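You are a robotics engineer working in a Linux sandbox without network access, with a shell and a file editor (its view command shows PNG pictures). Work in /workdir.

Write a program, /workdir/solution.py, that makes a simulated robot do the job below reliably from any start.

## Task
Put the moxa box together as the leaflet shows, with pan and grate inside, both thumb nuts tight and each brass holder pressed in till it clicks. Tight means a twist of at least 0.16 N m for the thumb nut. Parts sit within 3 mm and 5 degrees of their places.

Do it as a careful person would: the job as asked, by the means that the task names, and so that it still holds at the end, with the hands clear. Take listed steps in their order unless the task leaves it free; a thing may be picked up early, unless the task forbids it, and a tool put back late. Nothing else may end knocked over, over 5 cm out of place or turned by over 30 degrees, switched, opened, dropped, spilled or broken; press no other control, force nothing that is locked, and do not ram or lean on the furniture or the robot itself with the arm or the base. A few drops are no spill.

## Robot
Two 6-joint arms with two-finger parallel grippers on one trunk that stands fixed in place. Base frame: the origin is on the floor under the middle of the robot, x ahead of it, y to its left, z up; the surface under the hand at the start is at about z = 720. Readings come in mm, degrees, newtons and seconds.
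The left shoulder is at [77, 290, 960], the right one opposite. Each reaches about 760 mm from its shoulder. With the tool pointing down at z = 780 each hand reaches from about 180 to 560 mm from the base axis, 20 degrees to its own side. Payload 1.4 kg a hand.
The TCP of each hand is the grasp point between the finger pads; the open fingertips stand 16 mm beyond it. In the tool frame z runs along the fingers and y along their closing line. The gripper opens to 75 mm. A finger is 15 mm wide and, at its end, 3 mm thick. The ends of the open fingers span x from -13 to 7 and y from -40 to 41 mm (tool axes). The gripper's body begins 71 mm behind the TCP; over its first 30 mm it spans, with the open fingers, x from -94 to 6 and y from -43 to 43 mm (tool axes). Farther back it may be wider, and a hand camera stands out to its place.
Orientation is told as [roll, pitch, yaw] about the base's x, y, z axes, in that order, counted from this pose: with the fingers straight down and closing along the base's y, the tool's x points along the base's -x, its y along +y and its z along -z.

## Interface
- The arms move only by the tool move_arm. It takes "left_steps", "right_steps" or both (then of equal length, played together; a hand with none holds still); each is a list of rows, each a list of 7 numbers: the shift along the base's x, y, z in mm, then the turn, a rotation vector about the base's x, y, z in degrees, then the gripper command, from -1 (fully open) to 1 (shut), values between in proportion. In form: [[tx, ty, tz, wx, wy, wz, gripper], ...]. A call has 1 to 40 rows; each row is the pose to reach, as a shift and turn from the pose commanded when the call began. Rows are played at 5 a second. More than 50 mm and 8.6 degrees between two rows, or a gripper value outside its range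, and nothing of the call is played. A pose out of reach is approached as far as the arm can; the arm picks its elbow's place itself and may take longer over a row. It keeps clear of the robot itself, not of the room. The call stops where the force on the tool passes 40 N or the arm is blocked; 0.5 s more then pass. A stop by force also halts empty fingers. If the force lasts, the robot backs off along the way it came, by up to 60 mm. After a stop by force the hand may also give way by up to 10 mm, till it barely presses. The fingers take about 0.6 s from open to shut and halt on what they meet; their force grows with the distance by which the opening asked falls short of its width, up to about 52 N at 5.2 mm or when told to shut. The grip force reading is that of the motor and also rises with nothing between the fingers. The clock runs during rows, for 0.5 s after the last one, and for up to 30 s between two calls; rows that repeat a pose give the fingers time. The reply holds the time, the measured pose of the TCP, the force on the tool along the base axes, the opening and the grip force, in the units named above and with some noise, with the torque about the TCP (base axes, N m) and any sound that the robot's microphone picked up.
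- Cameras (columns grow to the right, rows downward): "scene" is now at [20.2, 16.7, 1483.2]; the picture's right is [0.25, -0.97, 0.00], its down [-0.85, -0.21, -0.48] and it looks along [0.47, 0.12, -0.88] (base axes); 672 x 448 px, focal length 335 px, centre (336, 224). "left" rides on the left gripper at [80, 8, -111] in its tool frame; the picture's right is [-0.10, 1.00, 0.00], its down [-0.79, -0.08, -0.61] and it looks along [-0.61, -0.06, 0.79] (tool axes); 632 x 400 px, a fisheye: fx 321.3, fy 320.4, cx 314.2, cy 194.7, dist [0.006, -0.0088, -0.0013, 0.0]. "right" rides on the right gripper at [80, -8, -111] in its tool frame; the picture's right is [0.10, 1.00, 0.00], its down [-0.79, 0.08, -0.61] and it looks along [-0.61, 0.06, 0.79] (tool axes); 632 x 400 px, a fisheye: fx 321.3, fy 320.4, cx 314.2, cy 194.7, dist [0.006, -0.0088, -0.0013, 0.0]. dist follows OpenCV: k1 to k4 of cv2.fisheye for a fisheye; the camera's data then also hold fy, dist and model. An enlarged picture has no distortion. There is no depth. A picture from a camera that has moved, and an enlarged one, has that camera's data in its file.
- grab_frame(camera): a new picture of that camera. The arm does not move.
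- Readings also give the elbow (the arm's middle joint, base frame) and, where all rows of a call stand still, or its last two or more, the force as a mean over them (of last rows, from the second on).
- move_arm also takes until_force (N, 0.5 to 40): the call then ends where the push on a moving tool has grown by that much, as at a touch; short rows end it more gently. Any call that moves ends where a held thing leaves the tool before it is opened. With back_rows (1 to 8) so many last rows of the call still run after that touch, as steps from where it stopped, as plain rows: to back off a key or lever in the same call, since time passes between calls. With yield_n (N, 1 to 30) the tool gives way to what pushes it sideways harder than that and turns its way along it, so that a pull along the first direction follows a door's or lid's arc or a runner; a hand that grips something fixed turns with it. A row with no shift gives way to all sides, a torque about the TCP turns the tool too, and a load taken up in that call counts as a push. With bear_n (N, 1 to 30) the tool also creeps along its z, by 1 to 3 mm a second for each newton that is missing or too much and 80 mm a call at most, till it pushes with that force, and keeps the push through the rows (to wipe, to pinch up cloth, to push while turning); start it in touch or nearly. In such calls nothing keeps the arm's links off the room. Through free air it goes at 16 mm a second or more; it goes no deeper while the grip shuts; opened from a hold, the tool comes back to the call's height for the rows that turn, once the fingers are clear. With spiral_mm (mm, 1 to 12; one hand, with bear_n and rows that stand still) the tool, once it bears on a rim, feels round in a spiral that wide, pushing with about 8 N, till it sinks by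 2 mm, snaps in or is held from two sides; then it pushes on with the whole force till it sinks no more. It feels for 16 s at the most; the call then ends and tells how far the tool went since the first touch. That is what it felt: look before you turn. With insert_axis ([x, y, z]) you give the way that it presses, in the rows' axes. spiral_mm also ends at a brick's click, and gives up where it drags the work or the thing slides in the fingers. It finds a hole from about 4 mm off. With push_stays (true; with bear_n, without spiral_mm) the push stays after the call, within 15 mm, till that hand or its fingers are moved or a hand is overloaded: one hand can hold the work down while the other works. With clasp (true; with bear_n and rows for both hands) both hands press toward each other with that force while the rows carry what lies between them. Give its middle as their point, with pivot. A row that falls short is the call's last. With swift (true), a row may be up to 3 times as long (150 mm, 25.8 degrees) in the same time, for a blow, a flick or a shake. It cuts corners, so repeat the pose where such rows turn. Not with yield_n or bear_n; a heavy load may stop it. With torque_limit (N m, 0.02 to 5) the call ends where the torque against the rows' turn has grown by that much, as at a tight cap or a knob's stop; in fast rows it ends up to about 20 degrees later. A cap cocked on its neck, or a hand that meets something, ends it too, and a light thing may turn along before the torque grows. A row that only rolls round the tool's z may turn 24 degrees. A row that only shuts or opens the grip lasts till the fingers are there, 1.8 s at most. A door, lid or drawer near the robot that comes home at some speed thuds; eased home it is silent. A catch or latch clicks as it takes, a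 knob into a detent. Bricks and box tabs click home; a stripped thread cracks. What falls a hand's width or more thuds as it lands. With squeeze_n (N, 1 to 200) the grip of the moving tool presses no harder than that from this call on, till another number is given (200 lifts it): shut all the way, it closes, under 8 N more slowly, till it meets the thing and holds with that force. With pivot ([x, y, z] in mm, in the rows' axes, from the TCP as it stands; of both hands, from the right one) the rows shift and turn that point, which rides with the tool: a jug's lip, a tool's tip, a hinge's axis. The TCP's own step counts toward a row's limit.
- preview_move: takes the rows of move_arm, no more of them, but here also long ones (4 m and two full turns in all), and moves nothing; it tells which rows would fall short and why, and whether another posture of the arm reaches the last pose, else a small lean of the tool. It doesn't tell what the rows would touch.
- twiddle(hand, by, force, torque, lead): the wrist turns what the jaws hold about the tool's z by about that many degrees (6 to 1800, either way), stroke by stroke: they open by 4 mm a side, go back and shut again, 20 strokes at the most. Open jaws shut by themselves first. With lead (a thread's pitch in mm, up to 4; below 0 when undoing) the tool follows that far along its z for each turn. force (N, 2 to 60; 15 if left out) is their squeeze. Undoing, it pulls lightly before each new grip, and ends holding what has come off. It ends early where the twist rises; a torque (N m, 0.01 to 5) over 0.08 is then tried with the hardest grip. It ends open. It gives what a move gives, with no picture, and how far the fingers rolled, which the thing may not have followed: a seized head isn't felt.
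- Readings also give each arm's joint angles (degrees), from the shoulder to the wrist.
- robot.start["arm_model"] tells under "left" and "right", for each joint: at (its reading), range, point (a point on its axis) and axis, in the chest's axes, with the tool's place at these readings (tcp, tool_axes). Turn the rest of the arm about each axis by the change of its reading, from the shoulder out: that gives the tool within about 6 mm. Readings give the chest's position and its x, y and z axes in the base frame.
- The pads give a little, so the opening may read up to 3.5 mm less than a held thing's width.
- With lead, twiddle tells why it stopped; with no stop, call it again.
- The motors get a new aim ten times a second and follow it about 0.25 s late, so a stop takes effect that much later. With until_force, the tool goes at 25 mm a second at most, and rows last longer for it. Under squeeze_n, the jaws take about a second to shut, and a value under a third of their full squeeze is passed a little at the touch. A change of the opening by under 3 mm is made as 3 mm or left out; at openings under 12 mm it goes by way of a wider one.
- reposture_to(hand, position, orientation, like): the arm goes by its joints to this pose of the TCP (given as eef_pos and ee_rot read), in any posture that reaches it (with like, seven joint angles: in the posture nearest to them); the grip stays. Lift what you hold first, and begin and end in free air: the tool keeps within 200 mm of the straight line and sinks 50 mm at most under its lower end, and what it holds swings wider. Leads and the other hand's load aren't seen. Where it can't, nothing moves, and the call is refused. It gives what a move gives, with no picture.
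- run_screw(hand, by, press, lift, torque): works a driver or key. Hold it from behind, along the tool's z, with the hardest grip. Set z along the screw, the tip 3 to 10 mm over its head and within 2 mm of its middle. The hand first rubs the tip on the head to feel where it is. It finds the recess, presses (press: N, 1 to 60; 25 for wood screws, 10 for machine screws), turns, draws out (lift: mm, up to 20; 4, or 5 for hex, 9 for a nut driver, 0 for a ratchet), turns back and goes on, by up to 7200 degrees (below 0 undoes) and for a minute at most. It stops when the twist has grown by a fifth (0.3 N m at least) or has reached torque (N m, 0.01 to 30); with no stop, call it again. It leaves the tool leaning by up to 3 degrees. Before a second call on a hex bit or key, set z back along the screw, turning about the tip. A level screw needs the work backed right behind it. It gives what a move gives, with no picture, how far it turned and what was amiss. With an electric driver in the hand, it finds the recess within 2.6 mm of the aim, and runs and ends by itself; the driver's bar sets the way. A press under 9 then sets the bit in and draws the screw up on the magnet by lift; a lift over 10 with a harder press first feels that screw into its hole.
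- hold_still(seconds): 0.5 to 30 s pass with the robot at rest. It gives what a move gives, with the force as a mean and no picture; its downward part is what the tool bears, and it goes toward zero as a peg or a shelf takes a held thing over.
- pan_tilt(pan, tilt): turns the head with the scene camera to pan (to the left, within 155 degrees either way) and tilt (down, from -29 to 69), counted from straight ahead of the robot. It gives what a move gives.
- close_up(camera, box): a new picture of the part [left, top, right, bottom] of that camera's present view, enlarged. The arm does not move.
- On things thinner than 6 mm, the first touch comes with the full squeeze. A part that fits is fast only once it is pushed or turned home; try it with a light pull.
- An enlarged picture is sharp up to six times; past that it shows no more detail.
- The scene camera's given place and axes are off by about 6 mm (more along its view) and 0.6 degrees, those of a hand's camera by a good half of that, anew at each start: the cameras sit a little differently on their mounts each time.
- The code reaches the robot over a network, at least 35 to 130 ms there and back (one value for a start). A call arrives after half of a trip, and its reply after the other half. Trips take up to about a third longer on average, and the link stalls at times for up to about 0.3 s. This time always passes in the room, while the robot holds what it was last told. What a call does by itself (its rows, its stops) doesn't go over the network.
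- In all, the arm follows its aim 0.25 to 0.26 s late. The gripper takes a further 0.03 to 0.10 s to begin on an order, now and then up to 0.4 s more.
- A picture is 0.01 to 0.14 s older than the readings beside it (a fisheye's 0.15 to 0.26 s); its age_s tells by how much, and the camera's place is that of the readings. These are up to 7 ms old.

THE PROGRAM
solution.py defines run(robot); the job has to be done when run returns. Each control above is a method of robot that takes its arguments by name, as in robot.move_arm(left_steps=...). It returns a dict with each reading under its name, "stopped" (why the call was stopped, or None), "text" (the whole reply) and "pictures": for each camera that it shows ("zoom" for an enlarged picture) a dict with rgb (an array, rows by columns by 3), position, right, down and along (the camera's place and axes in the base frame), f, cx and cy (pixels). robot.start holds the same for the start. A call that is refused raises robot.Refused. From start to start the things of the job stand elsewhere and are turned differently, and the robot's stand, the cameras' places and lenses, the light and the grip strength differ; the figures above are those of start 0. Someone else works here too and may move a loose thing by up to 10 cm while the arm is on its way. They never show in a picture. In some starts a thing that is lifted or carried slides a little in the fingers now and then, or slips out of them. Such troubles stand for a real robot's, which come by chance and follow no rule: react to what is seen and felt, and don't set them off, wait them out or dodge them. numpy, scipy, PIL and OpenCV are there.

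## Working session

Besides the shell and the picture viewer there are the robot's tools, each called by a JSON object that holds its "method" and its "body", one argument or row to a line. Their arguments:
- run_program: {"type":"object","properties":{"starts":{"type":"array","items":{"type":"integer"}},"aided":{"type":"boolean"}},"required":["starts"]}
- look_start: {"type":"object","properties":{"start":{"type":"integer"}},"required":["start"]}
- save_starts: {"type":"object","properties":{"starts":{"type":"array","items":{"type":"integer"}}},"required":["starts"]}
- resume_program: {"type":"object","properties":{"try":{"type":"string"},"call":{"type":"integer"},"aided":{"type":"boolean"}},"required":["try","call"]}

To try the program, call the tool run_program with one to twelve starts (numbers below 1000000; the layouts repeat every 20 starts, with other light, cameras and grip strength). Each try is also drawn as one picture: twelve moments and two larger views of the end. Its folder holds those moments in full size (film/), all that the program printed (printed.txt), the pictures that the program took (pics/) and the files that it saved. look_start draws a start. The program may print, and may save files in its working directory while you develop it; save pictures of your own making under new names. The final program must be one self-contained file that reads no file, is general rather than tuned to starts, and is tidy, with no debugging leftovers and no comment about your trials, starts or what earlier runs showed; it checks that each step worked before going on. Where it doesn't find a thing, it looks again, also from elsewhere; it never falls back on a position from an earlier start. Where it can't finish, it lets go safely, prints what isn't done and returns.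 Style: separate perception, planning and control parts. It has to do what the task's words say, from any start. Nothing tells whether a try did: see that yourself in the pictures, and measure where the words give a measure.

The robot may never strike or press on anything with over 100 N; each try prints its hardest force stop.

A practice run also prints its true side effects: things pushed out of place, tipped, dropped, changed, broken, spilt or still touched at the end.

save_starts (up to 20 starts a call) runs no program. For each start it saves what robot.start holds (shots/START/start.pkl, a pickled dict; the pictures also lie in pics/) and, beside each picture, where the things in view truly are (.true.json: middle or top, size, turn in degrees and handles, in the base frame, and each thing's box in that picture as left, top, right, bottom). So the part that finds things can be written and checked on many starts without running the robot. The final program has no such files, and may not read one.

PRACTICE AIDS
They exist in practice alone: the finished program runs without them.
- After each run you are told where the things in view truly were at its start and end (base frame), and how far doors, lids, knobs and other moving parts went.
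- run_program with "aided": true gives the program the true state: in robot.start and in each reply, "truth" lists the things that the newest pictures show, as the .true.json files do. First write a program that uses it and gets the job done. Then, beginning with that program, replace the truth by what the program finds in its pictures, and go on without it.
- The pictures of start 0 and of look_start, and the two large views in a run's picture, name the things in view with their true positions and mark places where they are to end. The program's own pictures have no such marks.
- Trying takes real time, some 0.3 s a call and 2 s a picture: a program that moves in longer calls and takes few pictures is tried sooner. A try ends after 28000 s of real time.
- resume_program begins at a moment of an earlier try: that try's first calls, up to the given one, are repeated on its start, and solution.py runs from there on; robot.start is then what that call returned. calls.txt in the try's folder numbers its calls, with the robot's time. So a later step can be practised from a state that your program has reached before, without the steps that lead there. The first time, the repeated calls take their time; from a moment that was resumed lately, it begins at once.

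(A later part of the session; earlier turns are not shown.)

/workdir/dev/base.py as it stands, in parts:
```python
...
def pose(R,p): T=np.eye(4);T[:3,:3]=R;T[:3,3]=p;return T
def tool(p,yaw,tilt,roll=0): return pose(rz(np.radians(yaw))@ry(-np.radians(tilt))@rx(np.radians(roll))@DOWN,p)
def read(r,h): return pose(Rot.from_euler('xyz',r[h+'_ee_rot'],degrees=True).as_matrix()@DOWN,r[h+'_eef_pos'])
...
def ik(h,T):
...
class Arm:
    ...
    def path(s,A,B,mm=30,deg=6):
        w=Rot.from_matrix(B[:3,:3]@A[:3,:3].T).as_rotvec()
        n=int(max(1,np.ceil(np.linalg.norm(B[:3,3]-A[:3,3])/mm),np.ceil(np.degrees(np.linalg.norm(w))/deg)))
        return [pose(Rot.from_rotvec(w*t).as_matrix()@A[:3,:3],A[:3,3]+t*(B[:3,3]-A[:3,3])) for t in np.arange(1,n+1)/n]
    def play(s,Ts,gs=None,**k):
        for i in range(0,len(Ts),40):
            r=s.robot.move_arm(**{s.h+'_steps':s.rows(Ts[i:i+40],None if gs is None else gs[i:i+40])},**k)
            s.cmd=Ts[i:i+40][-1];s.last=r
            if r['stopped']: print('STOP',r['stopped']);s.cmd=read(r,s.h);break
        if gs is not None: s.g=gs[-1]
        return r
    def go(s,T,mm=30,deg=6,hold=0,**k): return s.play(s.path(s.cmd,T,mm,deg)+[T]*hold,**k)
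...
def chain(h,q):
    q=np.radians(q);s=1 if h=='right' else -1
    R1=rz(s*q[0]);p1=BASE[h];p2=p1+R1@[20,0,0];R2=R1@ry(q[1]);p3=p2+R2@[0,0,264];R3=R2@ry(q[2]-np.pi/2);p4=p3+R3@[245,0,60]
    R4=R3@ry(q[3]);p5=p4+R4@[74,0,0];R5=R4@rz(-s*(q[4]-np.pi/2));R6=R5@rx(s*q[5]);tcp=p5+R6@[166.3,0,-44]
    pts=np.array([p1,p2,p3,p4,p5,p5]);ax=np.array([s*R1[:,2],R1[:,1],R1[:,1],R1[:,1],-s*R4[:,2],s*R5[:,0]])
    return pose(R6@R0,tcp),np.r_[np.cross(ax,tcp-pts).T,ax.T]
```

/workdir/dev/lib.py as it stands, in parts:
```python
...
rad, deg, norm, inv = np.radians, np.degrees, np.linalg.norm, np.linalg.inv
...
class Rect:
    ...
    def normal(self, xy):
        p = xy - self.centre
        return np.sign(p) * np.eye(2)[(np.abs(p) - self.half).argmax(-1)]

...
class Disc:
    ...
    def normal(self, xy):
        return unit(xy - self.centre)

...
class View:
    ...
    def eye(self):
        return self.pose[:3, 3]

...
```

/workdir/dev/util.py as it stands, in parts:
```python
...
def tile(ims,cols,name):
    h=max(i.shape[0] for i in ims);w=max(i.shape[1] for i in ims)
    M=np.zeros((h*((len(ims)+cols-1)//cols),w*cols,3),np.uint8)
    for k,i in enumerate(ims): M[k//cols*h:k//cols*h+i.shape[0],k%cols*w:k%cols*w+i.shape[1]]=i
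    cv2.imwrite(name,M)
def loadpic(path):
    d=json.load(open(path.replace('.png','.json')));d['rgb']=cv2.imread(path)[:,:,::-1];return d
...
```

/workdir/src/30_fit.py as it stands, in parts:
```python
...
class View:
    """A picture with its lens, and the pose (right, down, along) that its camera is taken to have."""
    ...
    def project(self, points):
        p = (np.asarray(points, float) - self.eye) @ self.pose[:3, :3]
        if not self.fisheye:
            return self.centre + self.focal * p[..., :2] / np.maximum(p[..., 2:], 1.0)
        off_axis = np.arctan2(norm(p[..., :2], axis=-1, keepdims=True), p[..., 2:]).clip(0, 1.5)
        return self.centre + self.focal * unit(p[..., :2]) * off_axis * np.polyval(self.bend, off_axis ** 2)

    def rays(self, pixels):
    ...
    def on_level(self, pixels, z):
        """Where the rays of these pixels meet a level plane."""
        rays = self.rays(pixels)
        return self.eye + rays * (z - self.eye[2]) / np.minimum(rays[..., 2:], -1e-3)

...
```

```bash
cd /workdir; ls runs; cat runs/*_start5/printed.txt | cut -c1-190
```

```text
002_start1
003_start0
004_start0
005_start0
006_start0
007_start1
007_start26
007_start5
step cmd [ 0.2  0.2 -0.2  0.2  0.2  0.2] got [ 0.24  0.19 -0.17  0.48  0.37  0.12] tau [ 0.58  0.02  0.26  0.21 -0.16  0.05] [-1.3, -0.9, 0.1]
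step cmd [ 0.4  0.4 -0.4  0.4  0.4  0.4] got [ 0.41  0.19 -0.2   0.31  0.41  0.18] tau [-0.63 -0.13 -0.51 -0.38  0.2  -0.07] [2.0, 0.8, 0.0]
step cmd [ 0.6  0.6 -0.6  0.6  0.6  0.6] got [ 0.42  0.29 -0.22  0.23  0.32  0.18] tau [-0.19 -0.03  0.39  0.36  0.11 -0.03] [-1.5, 0.8, 0.4]
step cmd [ 0.8  0.8 -0.8  0.8  0.8  0.8] got [ 0.63  0.71 -0.84  0.74  0.55  0.87] tau [-0.01 -0.34 -0.18 -0.    0.01 -0.01] [-0.2, 0.1, 0.8]
step cmd [ 1.2  1.2 -1.2  1.2  1.2  1.2] got [ 0.9   1.14 -1.37  1.34  0.72  0.85] tau [-0.13  0.31  0.4   0.22  0.02 -0.03] [-0.6, 0.5, -0.5]
step cmd [ 1.6  1.6 -1.6  1.6  1.6  1.6] got [ 1.34  1.4  -1.63  1.86  1.2   1.48] tau [-0.14 -0.28  0.05  0.17  0.05 -0.06] [-0.8, 0.6, 0.8]
step cmd [ 1.4  1.4 -1.4  1.4  1.4  1.4] got [ 1.33  1.51 -1.87  1.98  1.2   1.48] tau [-0.25  0.2   0.86  0.66  0.1  -0.04] [-2.7, 1.3, 0.1]
step cmd [ 1.2  1.2 -1.2  1.2  1.2  1.2] got [ 1.17  1.39 -1.6   1.63  1.17  1.43] tau [-0.02  0.75  0.7   0.28 -0.02 -0.02] [-0.7, 0.3, -1.5]
step cmd [ 1.  1. -1.  1.  1.  1.] got [ 1.11  1.19 -0.89  0.92  1.14  1.37] tau [ 0.35  0.25  0.12 -0.01 -0.12  0.01] [0.0, -0.7, -0.6]
step cmd [ 0.8  0.8 -0.8  0.8  0.8  0.8] got [ 0.97  1.17 -0.87  0.81  1.01  0.82] tau [-0.01 -0.28 -0.56 -0.37  0.03 -0.  ] [1.4, -0.4, 0.3]
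step cmd [ 0.6  0.6 -0.6  0.6  0.6  0.6] got [ 0.83  0.95 -0.54  0.5   0.85  0.87] tau [ 0.48  0.09  0.09  0.03 -0.15  0.04] [-0.4, -0.9, -0.2]
step cmd [ 0.4  0.4 -0.4  0.4  0.4  0.4] got [ 0.63  0.76 -0.44  0.39  0.74  0.7 ] tau [ 0.01 -0.09 -0.17 -0.12  0.01  0.02] [0.4, -0.2, 0.1]
step cmd [ 0.2  0.2 -0.2  0.2  0.2  0.2] got [ 0.28  0.43 -0.08  0.05  0.29  0.15] tau [ 0.43 -0.14 -0.59 -0.43 -0.13  0.05] [1.7, -1.4, 0.0]
step cmd [ 0. -0.  0.  0.  0.  0.] got [ 0.13  0.52 -0.14  0.12  0.22  0.03] tau [ 0.43 -0.09 -0.25 -0.16 -0.17  0.09] [0.5, -1.1, 0.1]
step cmd [-0.4 -0.4  0.4 -0.4 -0.4 -0.4] got [-0.34  0.09 -0.03 -0.06 -0.38 -0.28] tau [ 0.4   0.24 -0.45 -0.47 -0.13  0.07] [2.2, -1.5, -0.9]
step cmd [-1.2 -1.2  1.2 -1.2 -1.2 -1.2] got [-1.11 -0.79  0.92 -0.93 -0.97 -1.01] tau [ 0.42  0.28  0.28  0.13 -0.1  -0.01] [-0.5, -0.7, -0.5]
step cmd [ 0. -0.  0.  0.  0.  0.] got [-0.26 -0.44  0.28 -0.13 -0.14 -0.21] tau [-0.14  0.01 -0.19 -0.15  0.   -0.  ] [0.9, 0.1, -0.1]
step cmd [ 1.  1. -1.  1.  1.  1.] got [ 0.83  1.12 -1.12  0.91  0.74  0.7 ] tau [ 0.13  0.36  0.89  0.62 -0.04 -0.02] [-2.6, 0.5, -0.3]
step cmd [-1. -1.  1. -1. -1. -1.] got [-1.06 -0.41  0.67 -0.65 -1.15 -1.13] tau [-0.33  0.26 -0.23 -0.29  0.09 -0.01] [1.8, 0.2, -0.8]
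step cmd [ 0.5  0.5 -0.5  0.5  0.5  0.5] got [ 0.09  0.1   0.06 -0.06  0.05  0.07] tau [-0.13 -0.55 -0.31 -0.04  0.03 -0.05] [-0.2, 0.4, 1.2]
wait cmd [ 0.5  0.5 -0.5  0.5  0.5  0.5] got [ 0.03  0.03  0.18 -0.22 -0.08  0.03] tau [-0.06 -0.04  0.17  0.15  0.03 -0.05] [-0.7, 0.4, 0.2]
dither cmd [ 0.  0.  0. -0.  0.  0.] got [-0.06  0.1  -0.14  0.33 -0.18  0.03] tau [-0.25  0.13  0.07  0.    0.11 -0.06] [0.2, 0.5, -0.3]
dither cmd [0.5 0.5 0.5 0.5 0.5 0.5] got [0.51 0.63 0.16 1.02 0.52 0.7 ] tau [ 0.27  0.47  0.35  0.13 -0.11  0.03] [-0.2, -0.5, -0.9]
dither cmd [1. 1. 1. 1. 1. 1.] got [0.91 1.07 1.04 1.   1.05 0.97] tau [ 0.32  0.19  0.19  0.1  -0.12  0.04] [-0.4, -0.6, -0.3]
press cmd [ 0.    2.63  0.52 -3.14  0.    0.  ] got [-0.04  2.62 -0.12 -2.5   0.08 -0.03] tau [-0.17 -0.21 -0.12 -0.03  0.11  0.01] [0.0, 0.3, 0.6]
      (array([2.2, 0.3, 1.8]), array([ 0.1, -0. ,  0.1]))
press cmd [ 0.    4.45  0.75 -5.2   0.    0.  ] got [-0.02  4.35  0.34 -4.69  0.09 -0.02] tau [ 0.09 -0.32 -0.37 -0.16 -0.02 -0.03] [0.6, -0.2, 0.6]
      (array([1.4, 0.3, 1.6]), array([ 0.1, -0. ,  0.1]))
press cmd [ 0.    6.32  0.88 -7.21  0.    0.  ] got [-0.02  4.8   0.53 -5.63  0.09 -0.02] tau [-0.17 -1.61  0.06  0.29  0.11 -0.06] [-3.4, 0.8, 6.2]
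      (array([2.1, 0.2, 9.2]), array([ 0.1, -0.3,  0.1]))
press cmd [ 0.    8.25  0.93 -9.18  0.    0.  ] got [-0.04  4.95  0.46 -5.71  0.08 -0.03] tau [-0.26 -4.24  0.    0.71  0.13 -0.02] [-8.5, 1.4, 16.2]
      (array([ 2.4,  0.3, 18.6]), array([ 0.1, -0.3,  0.1]))
press cmd [  0.    11.21   0.83 -12.04   0.     0.  ] got [-0.03  5.15  0.59 -6.25  0.09 -0.03] tau [ 0.18 -8.41 -1.01  0.75 -0.05  0.03] [-13.6, 0.8, 30.2]
      (array([ 2.8,  0.2, 32.5]), array([ 0. , -0.5,  0.1]))
STOP stopped in row 2 (left hand): the force on the tool passed its limit at 41 N (the readings are from after the stop); the commanded pose is now the measured one
press cmd [-0.05  4.8  -0.02 -4.28  0.27 -0.04] got [-0.05  4.8  -0.02 -4.28  0.27 -0.04] tau [-0.18 -1.37 -0.23  0.13  0.11  0.01] [-1.9, 0.5, 4.9]
      (array([0., 0., 0.]), array([0., 0., 0.]))
STOP stopped in row 7 (left hand): the force on the tool passed its limit at 47 N (the readings are from after the stop); the commanded pose is now the measured one
press cmd [ 0.08  5.42 -0.66 -5.15  0.49 -0.02] got [ 0.08  5.42 -0.66 -5.15  0.49 -0.02] tau [-0.04 -1.73 -0.79 -0.21  0.01 -0.01] [-0.9, 0.2, 5.0]
      (array([0., 0., 0.]), array([0., 0., 0.]))
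press cmd [  0.    11.21   0.83 -12.04   0.     0.  ] got [ 0.01  5.82  0.63 -9.05  0.38  0.08] tau [-0.08 -8.41 -0.6   0.78  0.1  -0.04] [-15.0, 1.6, 30.4]
      (array([11.2, -0.1, 32.2]), array([ 0. , -2.6,  0.3]))
press cmd [ 0.    5.38  0.83 -6.21  0.    0.  ] got [-0.01  5.41  0.74 -8.85  0.37  0.07] tau [-0.12 -1.41 -0.72 -0.25  0.08 -0.01] [-0.5, 0.3, 3.9]
      (array([11.1,  0. ,  4.2]), array([ 0. , -2.7,  0.3]))
press cmd [0. 0. 0. 0. 0. 0.] got [ 0.05  1.26  0.65 -1.5   0.37  0.13] tau [-0.17  0.33  0.27  0.13  0.08 -0.  ] [-0.1, 0.4, -0.7]
      (array([-2.8,  0.9, -8.9]), array([0.3, 0.4, 0.2]))
```

```bash
cd /workdir
cat > solution.py <<'EOF'
import sys,os,time; sys.path.insert(0,'/workdir/dev')
from base import *
np.set_printoptions(precision=2,suppress=True,linewidth=170)
def run(robot):
    log=[];rng=np.random.default_rng(1)
    L=Arm(robot,'left');L.g=1
    T0=tool([560,150,880],-15,35)
    L.go(T0,mm=45,deg=8,hold=1)
    q0=ik('left',T0)[0];J=chain('left',q0)[1]
    up=np.degrees(np.linalg.solve(J,[0,0,10,0,0,0]))
    sg=np.array([1,1,-1,1,1,1.]);s2=np.array([1,-1,-1,1,1,1.]);lat=np.array([1,0,0,0,1,1.])
    pats={'ramp':[a*s2 for a in (1.5,1.5,1,.5,0)],'slow':[a*s2 for a in (1.5,1.2,.9,.6,.4,.2,.1,0)],
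      'dith':[a*s2 for a in (1.2,1.2,-.9,-.9,.6,.6,-.35,-.35,0)],'fast':[a*s2 for a in (1.6,-1.4,1.2,-1,.8,-.6,.4,-.2,0)],
      'peck':[a*up for a in (1.2,1.2,.8,.4,0)],'peck2':[a*up+b*lat for a,b in ((1.2,1),(1.2,-1),(1.0,.8),(.8,-.6),(.6,.5),(.4,-.3),(.2,.1),(0,0))]}
    for n,p in pats.items():
        E=[]
        for k in range(9):
            qt=q0+rng.normal(0,.25,6)
            r=L.play([chain('left',qt+d)[0] for d in p]);T=read(r,'left')
            E.append(np.r_[T[:3,3]-L.cmd[:3,3],ik('left',T)[0]-qt])
        E=np.array(E);log.append((n,E));print(n,E.mean(0)[:3],E.std(0))
    E=np.array([np.r_[read(r,'left')[:3,3],r['left_ee_rot'],r['left_joint angles']] for r in [robot.hold_still(seconds=.5) for k in range(8)]]);print(E.std(0))
    pickle.dump(log,open('log.pkl','wb'))
EOF
```

```text
(no output)
```

{"method": "run_program", "body": {
  "starts": [5,7]
}}

```text
start 5: the program ran to its end; ended at 126 s after 63 calls; force stops 0; side effects: none; picture: runs/008_start5/film.png
truly, at the start (base frame, mm): ash pan middle [388.0, 340.0, 743.0], turned -90.0 degrees; ember grate middle [393.0, 500.0, 743.0], turned -90.0 degrees; moxa box lid middle [543.0, 400.0, 752.0], turned -90.0 degrees; moxa stick middle [478.0, -55.0, 779.0], turned -90.0 degrees; moxa stick middle [478.0, -118.0, 779.0], turned -90.0 degrees; moxa stick middle [478.0, -181.0, 779.0], turned -90.0 degrees; moxa stick middle [478.0, -244.0, 779.0], turned -90.0 degrees; thumb nut middle [358.0, 112.0, 743.0], turned 59.0 degrees; thumb nut middle [307.0, 172.0, 729.0], turned 169.0 degrees; brass holder middle [534.0, -2.0, 750.0], turned -143.0 degrees; brass holder middle [413.0, -185.0, 750.0], turned 102.0 degrees; brass holder middle [292.0, -103.0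, 736.0], turned -165.0 degrees; brass holder middle [300.0, -281.0, 736.0], turned -2.0 degrees; moxa box work board middle [488.0, 150.0, 736.0], turned -90.0 degrees; moxa box middle [568.0, 150.0, 775.0], turned -90.0 degrees
truly, at the end (base frame, mm): ash pan middle [388.0, 340.0, 743.0], turned -90.0 degrees; ember grate middle [393.0, 500.0, 743.0], turned -90.0 degrees; moxa box lid middle [543.0, 400.0, 752.0], turned -90.0 degrees; moxa stick middle [478.0, -55.0, 779.0], turned -90.0 degrees; moxa stick middle [478.0, -118.0, 779.0], turned -90.0 degrees; moxa stick middle [478.0, -181.0, 779.0], turned -90.0 degrees; moxa stick middle [478.0, -244.0, 779.0], turned -90.0 degrees; thumb nut middle [358.0, 112.0, 743.0], turned 59.0 degrees; thumb nut middle [307.0, 172.0, 729.0], turned 169.0 degrees; brass holder middle [534.0, -2.0, 750.0], turned -143.0 degrees; brass holder middle [413.0, -185.0, 750.0], turned 102.0 degrees; brass holder middle [292.0, -103.0, 736.0], turned -165.0 degrees; brass holder middle [300.0, -281.0, 736.0], turned -2.0 degrees; moxa box middle [568.0, 150.0, 775.0], turned -90.0 degrees; moxa box work board middle [488.0, 150.0, 736.0], turned -90.0 degrees; moxa box leaflet middle [898.0, 158.0, 853.0], turned -91.0 degrees
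ramp [ 0.33 -0.89  2.78] [0.6  0.56 0.81 0.09 0.24 0.43 0.39 0.14 0.07]
slow [ 0.33 -1.24  2.82] [0.37 0.43 0.9  0.06 0.16 0.2  0.18 0.16 0.12]
dith [-0.45  0.33 -0.42] [0.57 0.55 1.17 0.07 0.16 0.31 0.24 0.14 0.13]
fast [-0.46  0.44 -0.81] [0.46 0.68 0.83 0.1  0.1  0.21 0.21 0.11 0.07]
peck [ 0.96 -0.21  2.6 ] [0.26 0.79 0.97 0.07 0.11 0.18 0.22 0.17 0.09]
peck2 [1.07 0.13 3.41] [0.39 0.57 0.64 0.08 0.06 0.12 0.12 0.12 0.09]
[0. 0. 0. 0. 0. 0. 0. 0. 0. 0. 0. 0. 0.]

start 7: the program ran to its end; ended at 123 s after 63 calls; force stops 0; side effects: none; picture: runs/008_start7/film.png
truly, at the start (base frame, mm): ash pan middle [388.0, 340.0, 743.0], turned -90.0 degrees; ember grate middle [393.0, 500.0, 743.0], turned -90.0 degrees; moxa box lid middle [543.0, 400.0, 752.0], turned -90.0 degrees; moxa stick middle [478.0, -55.0, 779.0], turned -90.0 degrees; moxa stick middle [478.0, -118.0, 779.0], turned -90.0 degrees; moxa stick middle [478.0, -181.0, 779.0], turned -90.0 degrees; moxa stick middle [478.0, -244.0, 779.0], turned -90.0 degrees; thumb nut middle [434.0, 231.0, 743.0], turned 41.0 degrees; thumb nut middle [442.0, 137.0, 743.0], turned -157.0 degrees; brass holder middle [316.0, 12.0, 736.0], turned -19.0 degrees; brass holder middle [598.0, -147.0, 750.0], turned -51.0 degrees; brass holder middle [337.0, -56.0, 750.0], turned 37.0 degrees; brass holder middle [415.0, -242.0, 750.0], turned -62.0 degrees; moxa box work board middle [488.0, 150.0, 736.0], turned -90.0 degrees; moxa box middle [568.0, 150.0, 775.0], turned -90.0 degrees
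truly, at the end (base frame, mm): ash pan middle [388.0, 340.0, 743.0], turned -90.0 degrees; ember grate middle [393.0, 500.0, 743.0], turned -90.0 degrees; moxa box lid middle [543.0, 400.0, 752.0], turned -90.0 degrees; moxa stick middle [478.0, -55.0, 779.0], turned -90.0 degrees; moxa stick middle [478.0, -118.0, 779.0], turned -90.0 degrees; moxa stick middle [478.0, -181.0, 779.0], turned -90.0 degrees; moxa stick middle [478.0, -244.0, 779.0], turned -90.0 degrees; thumb nut middle [434.0, 231.0, 743.0], turned 41.0 degrees; thumb nut middle [442.0, 137.0, 743.0], turned -157.0 degrees; brass holder middle [316.0, 12.0, 736.0], turned -19.0 degrees; brass holder middle [598.0, -147.0, 750.0], turned -51.0 degrees; brass holder middle [337.0, -56.0, 750.0], turned 37.0 degrees; brass holder middle [415.0, -242.0, 750.0], turned -62.0 degrees; moxa box middle [568.0, 150.0, 775.0], turned -90.0 degrees; moxa box work board middle [488.0, 150.0, 736.0], turned -90.0 degrees; moxa box leaflet middle [899.0, 135.0, 853.0], turned -90.0 degrees
ramp [ 0.7  -0.78  3.15] [0.4  0.53 0.97 0.07 0.13 0.29 0.29 0.11 0.15]
slow [ 0.38 -1.04  3.1 ] [0.34 0.42 0.54 0.06 0.1  0.24 0.22 0.12 0.15]
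dith [-0.22 -0.05 -0.18] [0.81 0.68 1.08 0.1  0.22 0.28 0.23 0.1  0.13]
fast [ 0.4   0.45 -1.69] [0.5  0.66 1.06 0.1  0.1  0.16 0.14 0.13 0.11]
peck [ 0.92 -0.26  3.26] [0.61 0.61 0.86 0.06 0.12 0.23 0.23 0.16 0.09]
peck2 [ 0.93 -0.03  3.49] [0.4  0.52 0.53 0.07 0.1  0.27 0.29 0.09 0.1 ]
[0. 0. 0. 0. 0. 0. 0. 0. 0. 0. 0. 0. 0.]
```

```bash
cd /workdir
cat > dev/t9.py <<'EOF'
from util import *
import base
v=View(loadpic('runs/004_start0/pics/003_scene.png'))
print('table corners',v.on_level(np.array([[188,187],[531,226],[660,440],[95,290]]),720))
ims=[]
for s in (2,4,9,13):
    d=pickle.load(open(f'shots/{s}/start.pkl','rb'));v=View(d['pictures']['scene']);im=np.ascontiguousarray(d['pictures']['scene']['rgb'][:,:,::-1])
    for y in range(-700,1001,100):
        for x in range(100,1101,100):
            uv=v.project([x,y,720]);cv2.circle(im,tuple(np.rint(uv).astype(int)),1,(0,0,255) if x%500 and y%500 else (255,0,0),-1)
    ims.append(im)
tile(ims,2,'v/a.png')
for h in ('left','right'):
    M=0;C=[]
    for s in range(20):
        d=pickle.load(open(f'shots/{s}/start.pkl','rb'));v=View(d['pictures'][h]);C.append(inv(base.read(d,h))@v.given)
        g=v.rgb.max(2);M=M+(g<0.5*np.percentile(g,70))/20
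    v.pose=pose(Rotation.from_matrix([c[:3,:3] for c in C]).mean().as_matrix(),np.mean([c[:3,3] for c in C],0));print(h,v.pose[:3].round(4).tolist(),np.std([c[:3,3] for c in C],0))
    M=cv2.GaussianBlur(M,(0,0),.7)
    for side,(a,b) in ((-1,(110,316)),(1,(316,530))):
        o=[];n=[]
        for row in range(146,300,8):
            l=M[row,a:b]>.5
            if not l.any(): continue
            i=np.flatnonzero(l);lo,hi=a+i[0]-.5,a+i[-1]+.5
            out,inn=(lo,hi) if side<0 else (hi,lo)
            d=v.rays(np.array([out,row]));P=v.eye+d*(7-v.eye[0])/d[0];o.append((round(P[2]),round(abs(P[1])-37.5,1)))
            d=v.rays(np.array([inn,row]));P=v.eye+d*(side*37.5-v.eye[1])/d[1];n.append((round(P[0]),round(P[2])))
        print(' outer z,t',np.array(o).tolist());print(' inner x,z',n)
EOF
python3 dev/t9.py
```

```text
table corners [[1011.95  784.13  720.  ]
 [1005.75 -505.66  720.  ]
 [ 364.77 -602.3   720.  ]
 [ 498.98  798.93  720.  ]]
left [[-0.0975, -0.7872, -0.6089, 81.2449], [0.9952, -0.0771, -0.0596, 6.9832], [-0.0, -0.6119, 0.791, -110.8005]] [0.3  0.18 0.35]
 outer z,t [[9.0, 6.3], [3.0, 7.6], [-3.0, 8.4], [-8.0, 10.7], [-13.0, 11.4], [-18.0, 13.0], [-23.0, 15.6], [-27.0, 18.6], [-32.0, 19.6], [-36.0, 20.7], [-40.0, 22.2], [-44.0, 23.7], [-48.0, 25.3], [-52.0, 26.3], [-55.0, 27.0], [-59.0, 26.3], [-62.0, 24.0]]
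 inner x,z [(5, 12), (1, 10), (-2, 8), (-5, 7), (-264, 317), (-417, 474), (-416, 444), (-15, -6), (-17, -9), (-19, -12), (-20, -16), (-22, -19), (-25, -21), (-27, -24), (-28, -27), (-29, -31), (-32, -34)]
 outer z,t [[10.0, 3.3], [3.0, 4.4], [-3.0, 5.3], [-9.0, 6.7], [-15.0, 8.8], [-20.0, 10.4], [-25.0, 12.8], [-30.0, 14.7], [-35.0, 16.6], [-39.0, 18.4], [-43.0, 20.2], [-47.0, 21.6], [-51.0, 22.3], [-55.0, 22.6], [-58.0, 22.6], [-61.0, 22.6], [-64.0, 22.3], [-67.0, 22.1], [-70.0, 20.6]]
 inner x,z [(-2, 26), (-8, 28), (-11, 24), (-11, 17), (-15, 16), (-17, 12), (-3083, 3758), (423, -512), (422, -491), (-25, -3), (-27, -6), (-27, -11), (-31, -13), (-33, -16), (-35, -19), (-35, -24), (-38, -26), (-42, -28), (-62, -19)]
right [[0.0973, -0.7872, -0.609, 80.7376], [0.9953, 0.0769, 0.0596, -7.2375], [-0.0001, -0.6119, 0.7909, -111.6715]] [0.44 0.17 0.39]
 outer z,t [[8.0, 2.2], [1.0, 3.2], [-5.0, 4.7], [-11.0, 5.6], [-16.0, 7.0], [-22.0, 9.4], [-27.0, 11.4], [-31.0, 13.3], [-36.0, 15.2], [-40.0, 17.0], [-44.0, 18.8], [-48.0, 20.2], [-52.0, 20.9], [-56.0, 21.2], [-59.0, 21.6], [-62.0, 21.6], [-65.0, 21.7], [-68.0, 21.2], [-71.0, 19.4]]
 inner x,z [(1, 19), (-6, 22), (-9, 19), (-13, 18), (-17, 17), (-18, 12), (-20, 8), (-23, 5), (-25, 2), (-27, -2), (-29, -5), (-30, -10), (-32, -13), (-34, -17), (-35, -20), (-37, -24), (-39, -27), (-42, -29), (-54, -26)]
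 outer z,t [[8.0, 5.5], [1.0, 6.8], [-4.0, 8.1], [-10.0, 8.9], [-15.0, 11.0], [-20.0, 13.6], [-24.0, 15.6], [-29.0, 17.2], [-33.0, 19.2], [-37.0, 20.3], [-41.0, 21.8], [-45.0, 22.8], [-49.0, 24.8], [-53.0, 25.8], [-56.0, 26.5], [-60.0, 26.7], [-63.0, 26.1]]
 inner x,z [(6, 8), (1, 9), (-2, 7), (-5, 4), (-8, 2), (-11, -1), (-13, -4), (-15, -7), (-17, -10), (-19, -13), (-21, -16), (-23, -19), (-25, -22), (-26, -26), (-28, -29), (-31, -31), (-32, -35)]
```

View /workdir/v/a.png

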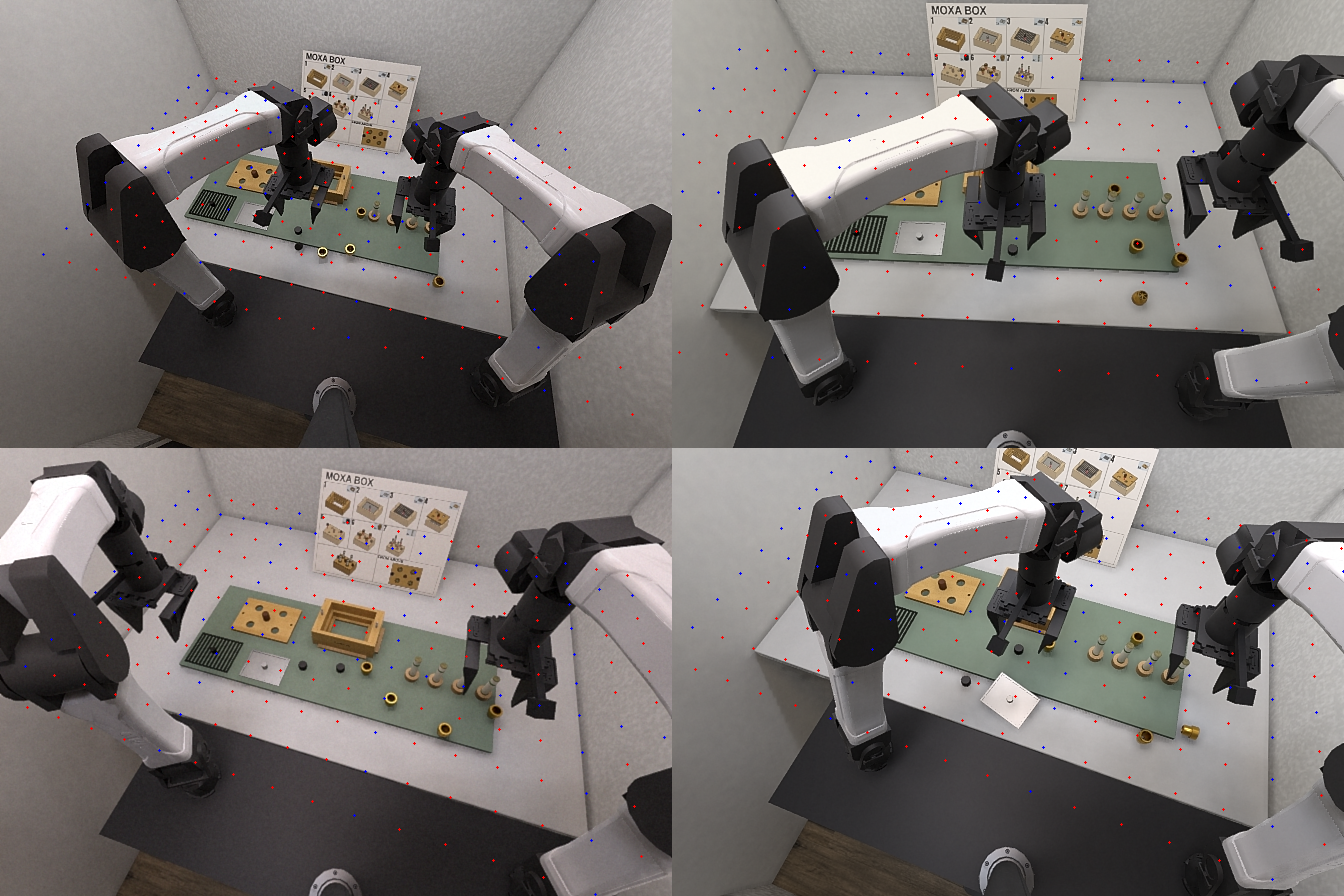

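```bash
cd /workdir && ls -R src dev tools | head -60 && wc -l src/*.py dev/*.py
```

```text
dev:
__pycache__
base.py
dims.pkl
kin0.py
lib.py
man.py
obs.pkl
poses5.pkl
t1.py
t2.py
t3.py
t4.py
t5.py
t6.py
t7.py
t8.py
t9.py
tri.py
util.py

dev/__pycache__:
base.cpython-313.pyc

src:
00_head.py
10_geometry.py
20_kit.py
30_fit.py

tools:
build.py
mont.py
   12 src/00_head.py
  278 src/10_geometry.py
   42 src/20_kit.py
  199 src/30_fit.py
   60 dev/base.py
   23 dev/kin0.py
  530 dev/lib.py
   16 dev/man.py
   18 dev/t1.py
    9 dev/t2.py
   21 dev/t3.py
   43 dev/t4.py
   10 dev/t5.py
   15 dev/t6.py
   15 dev/t7.py
   35 dev/t8.py
   29 dev/t9.py
    8 dev/tri.py
   32 dev/util.py
 1395 total
```

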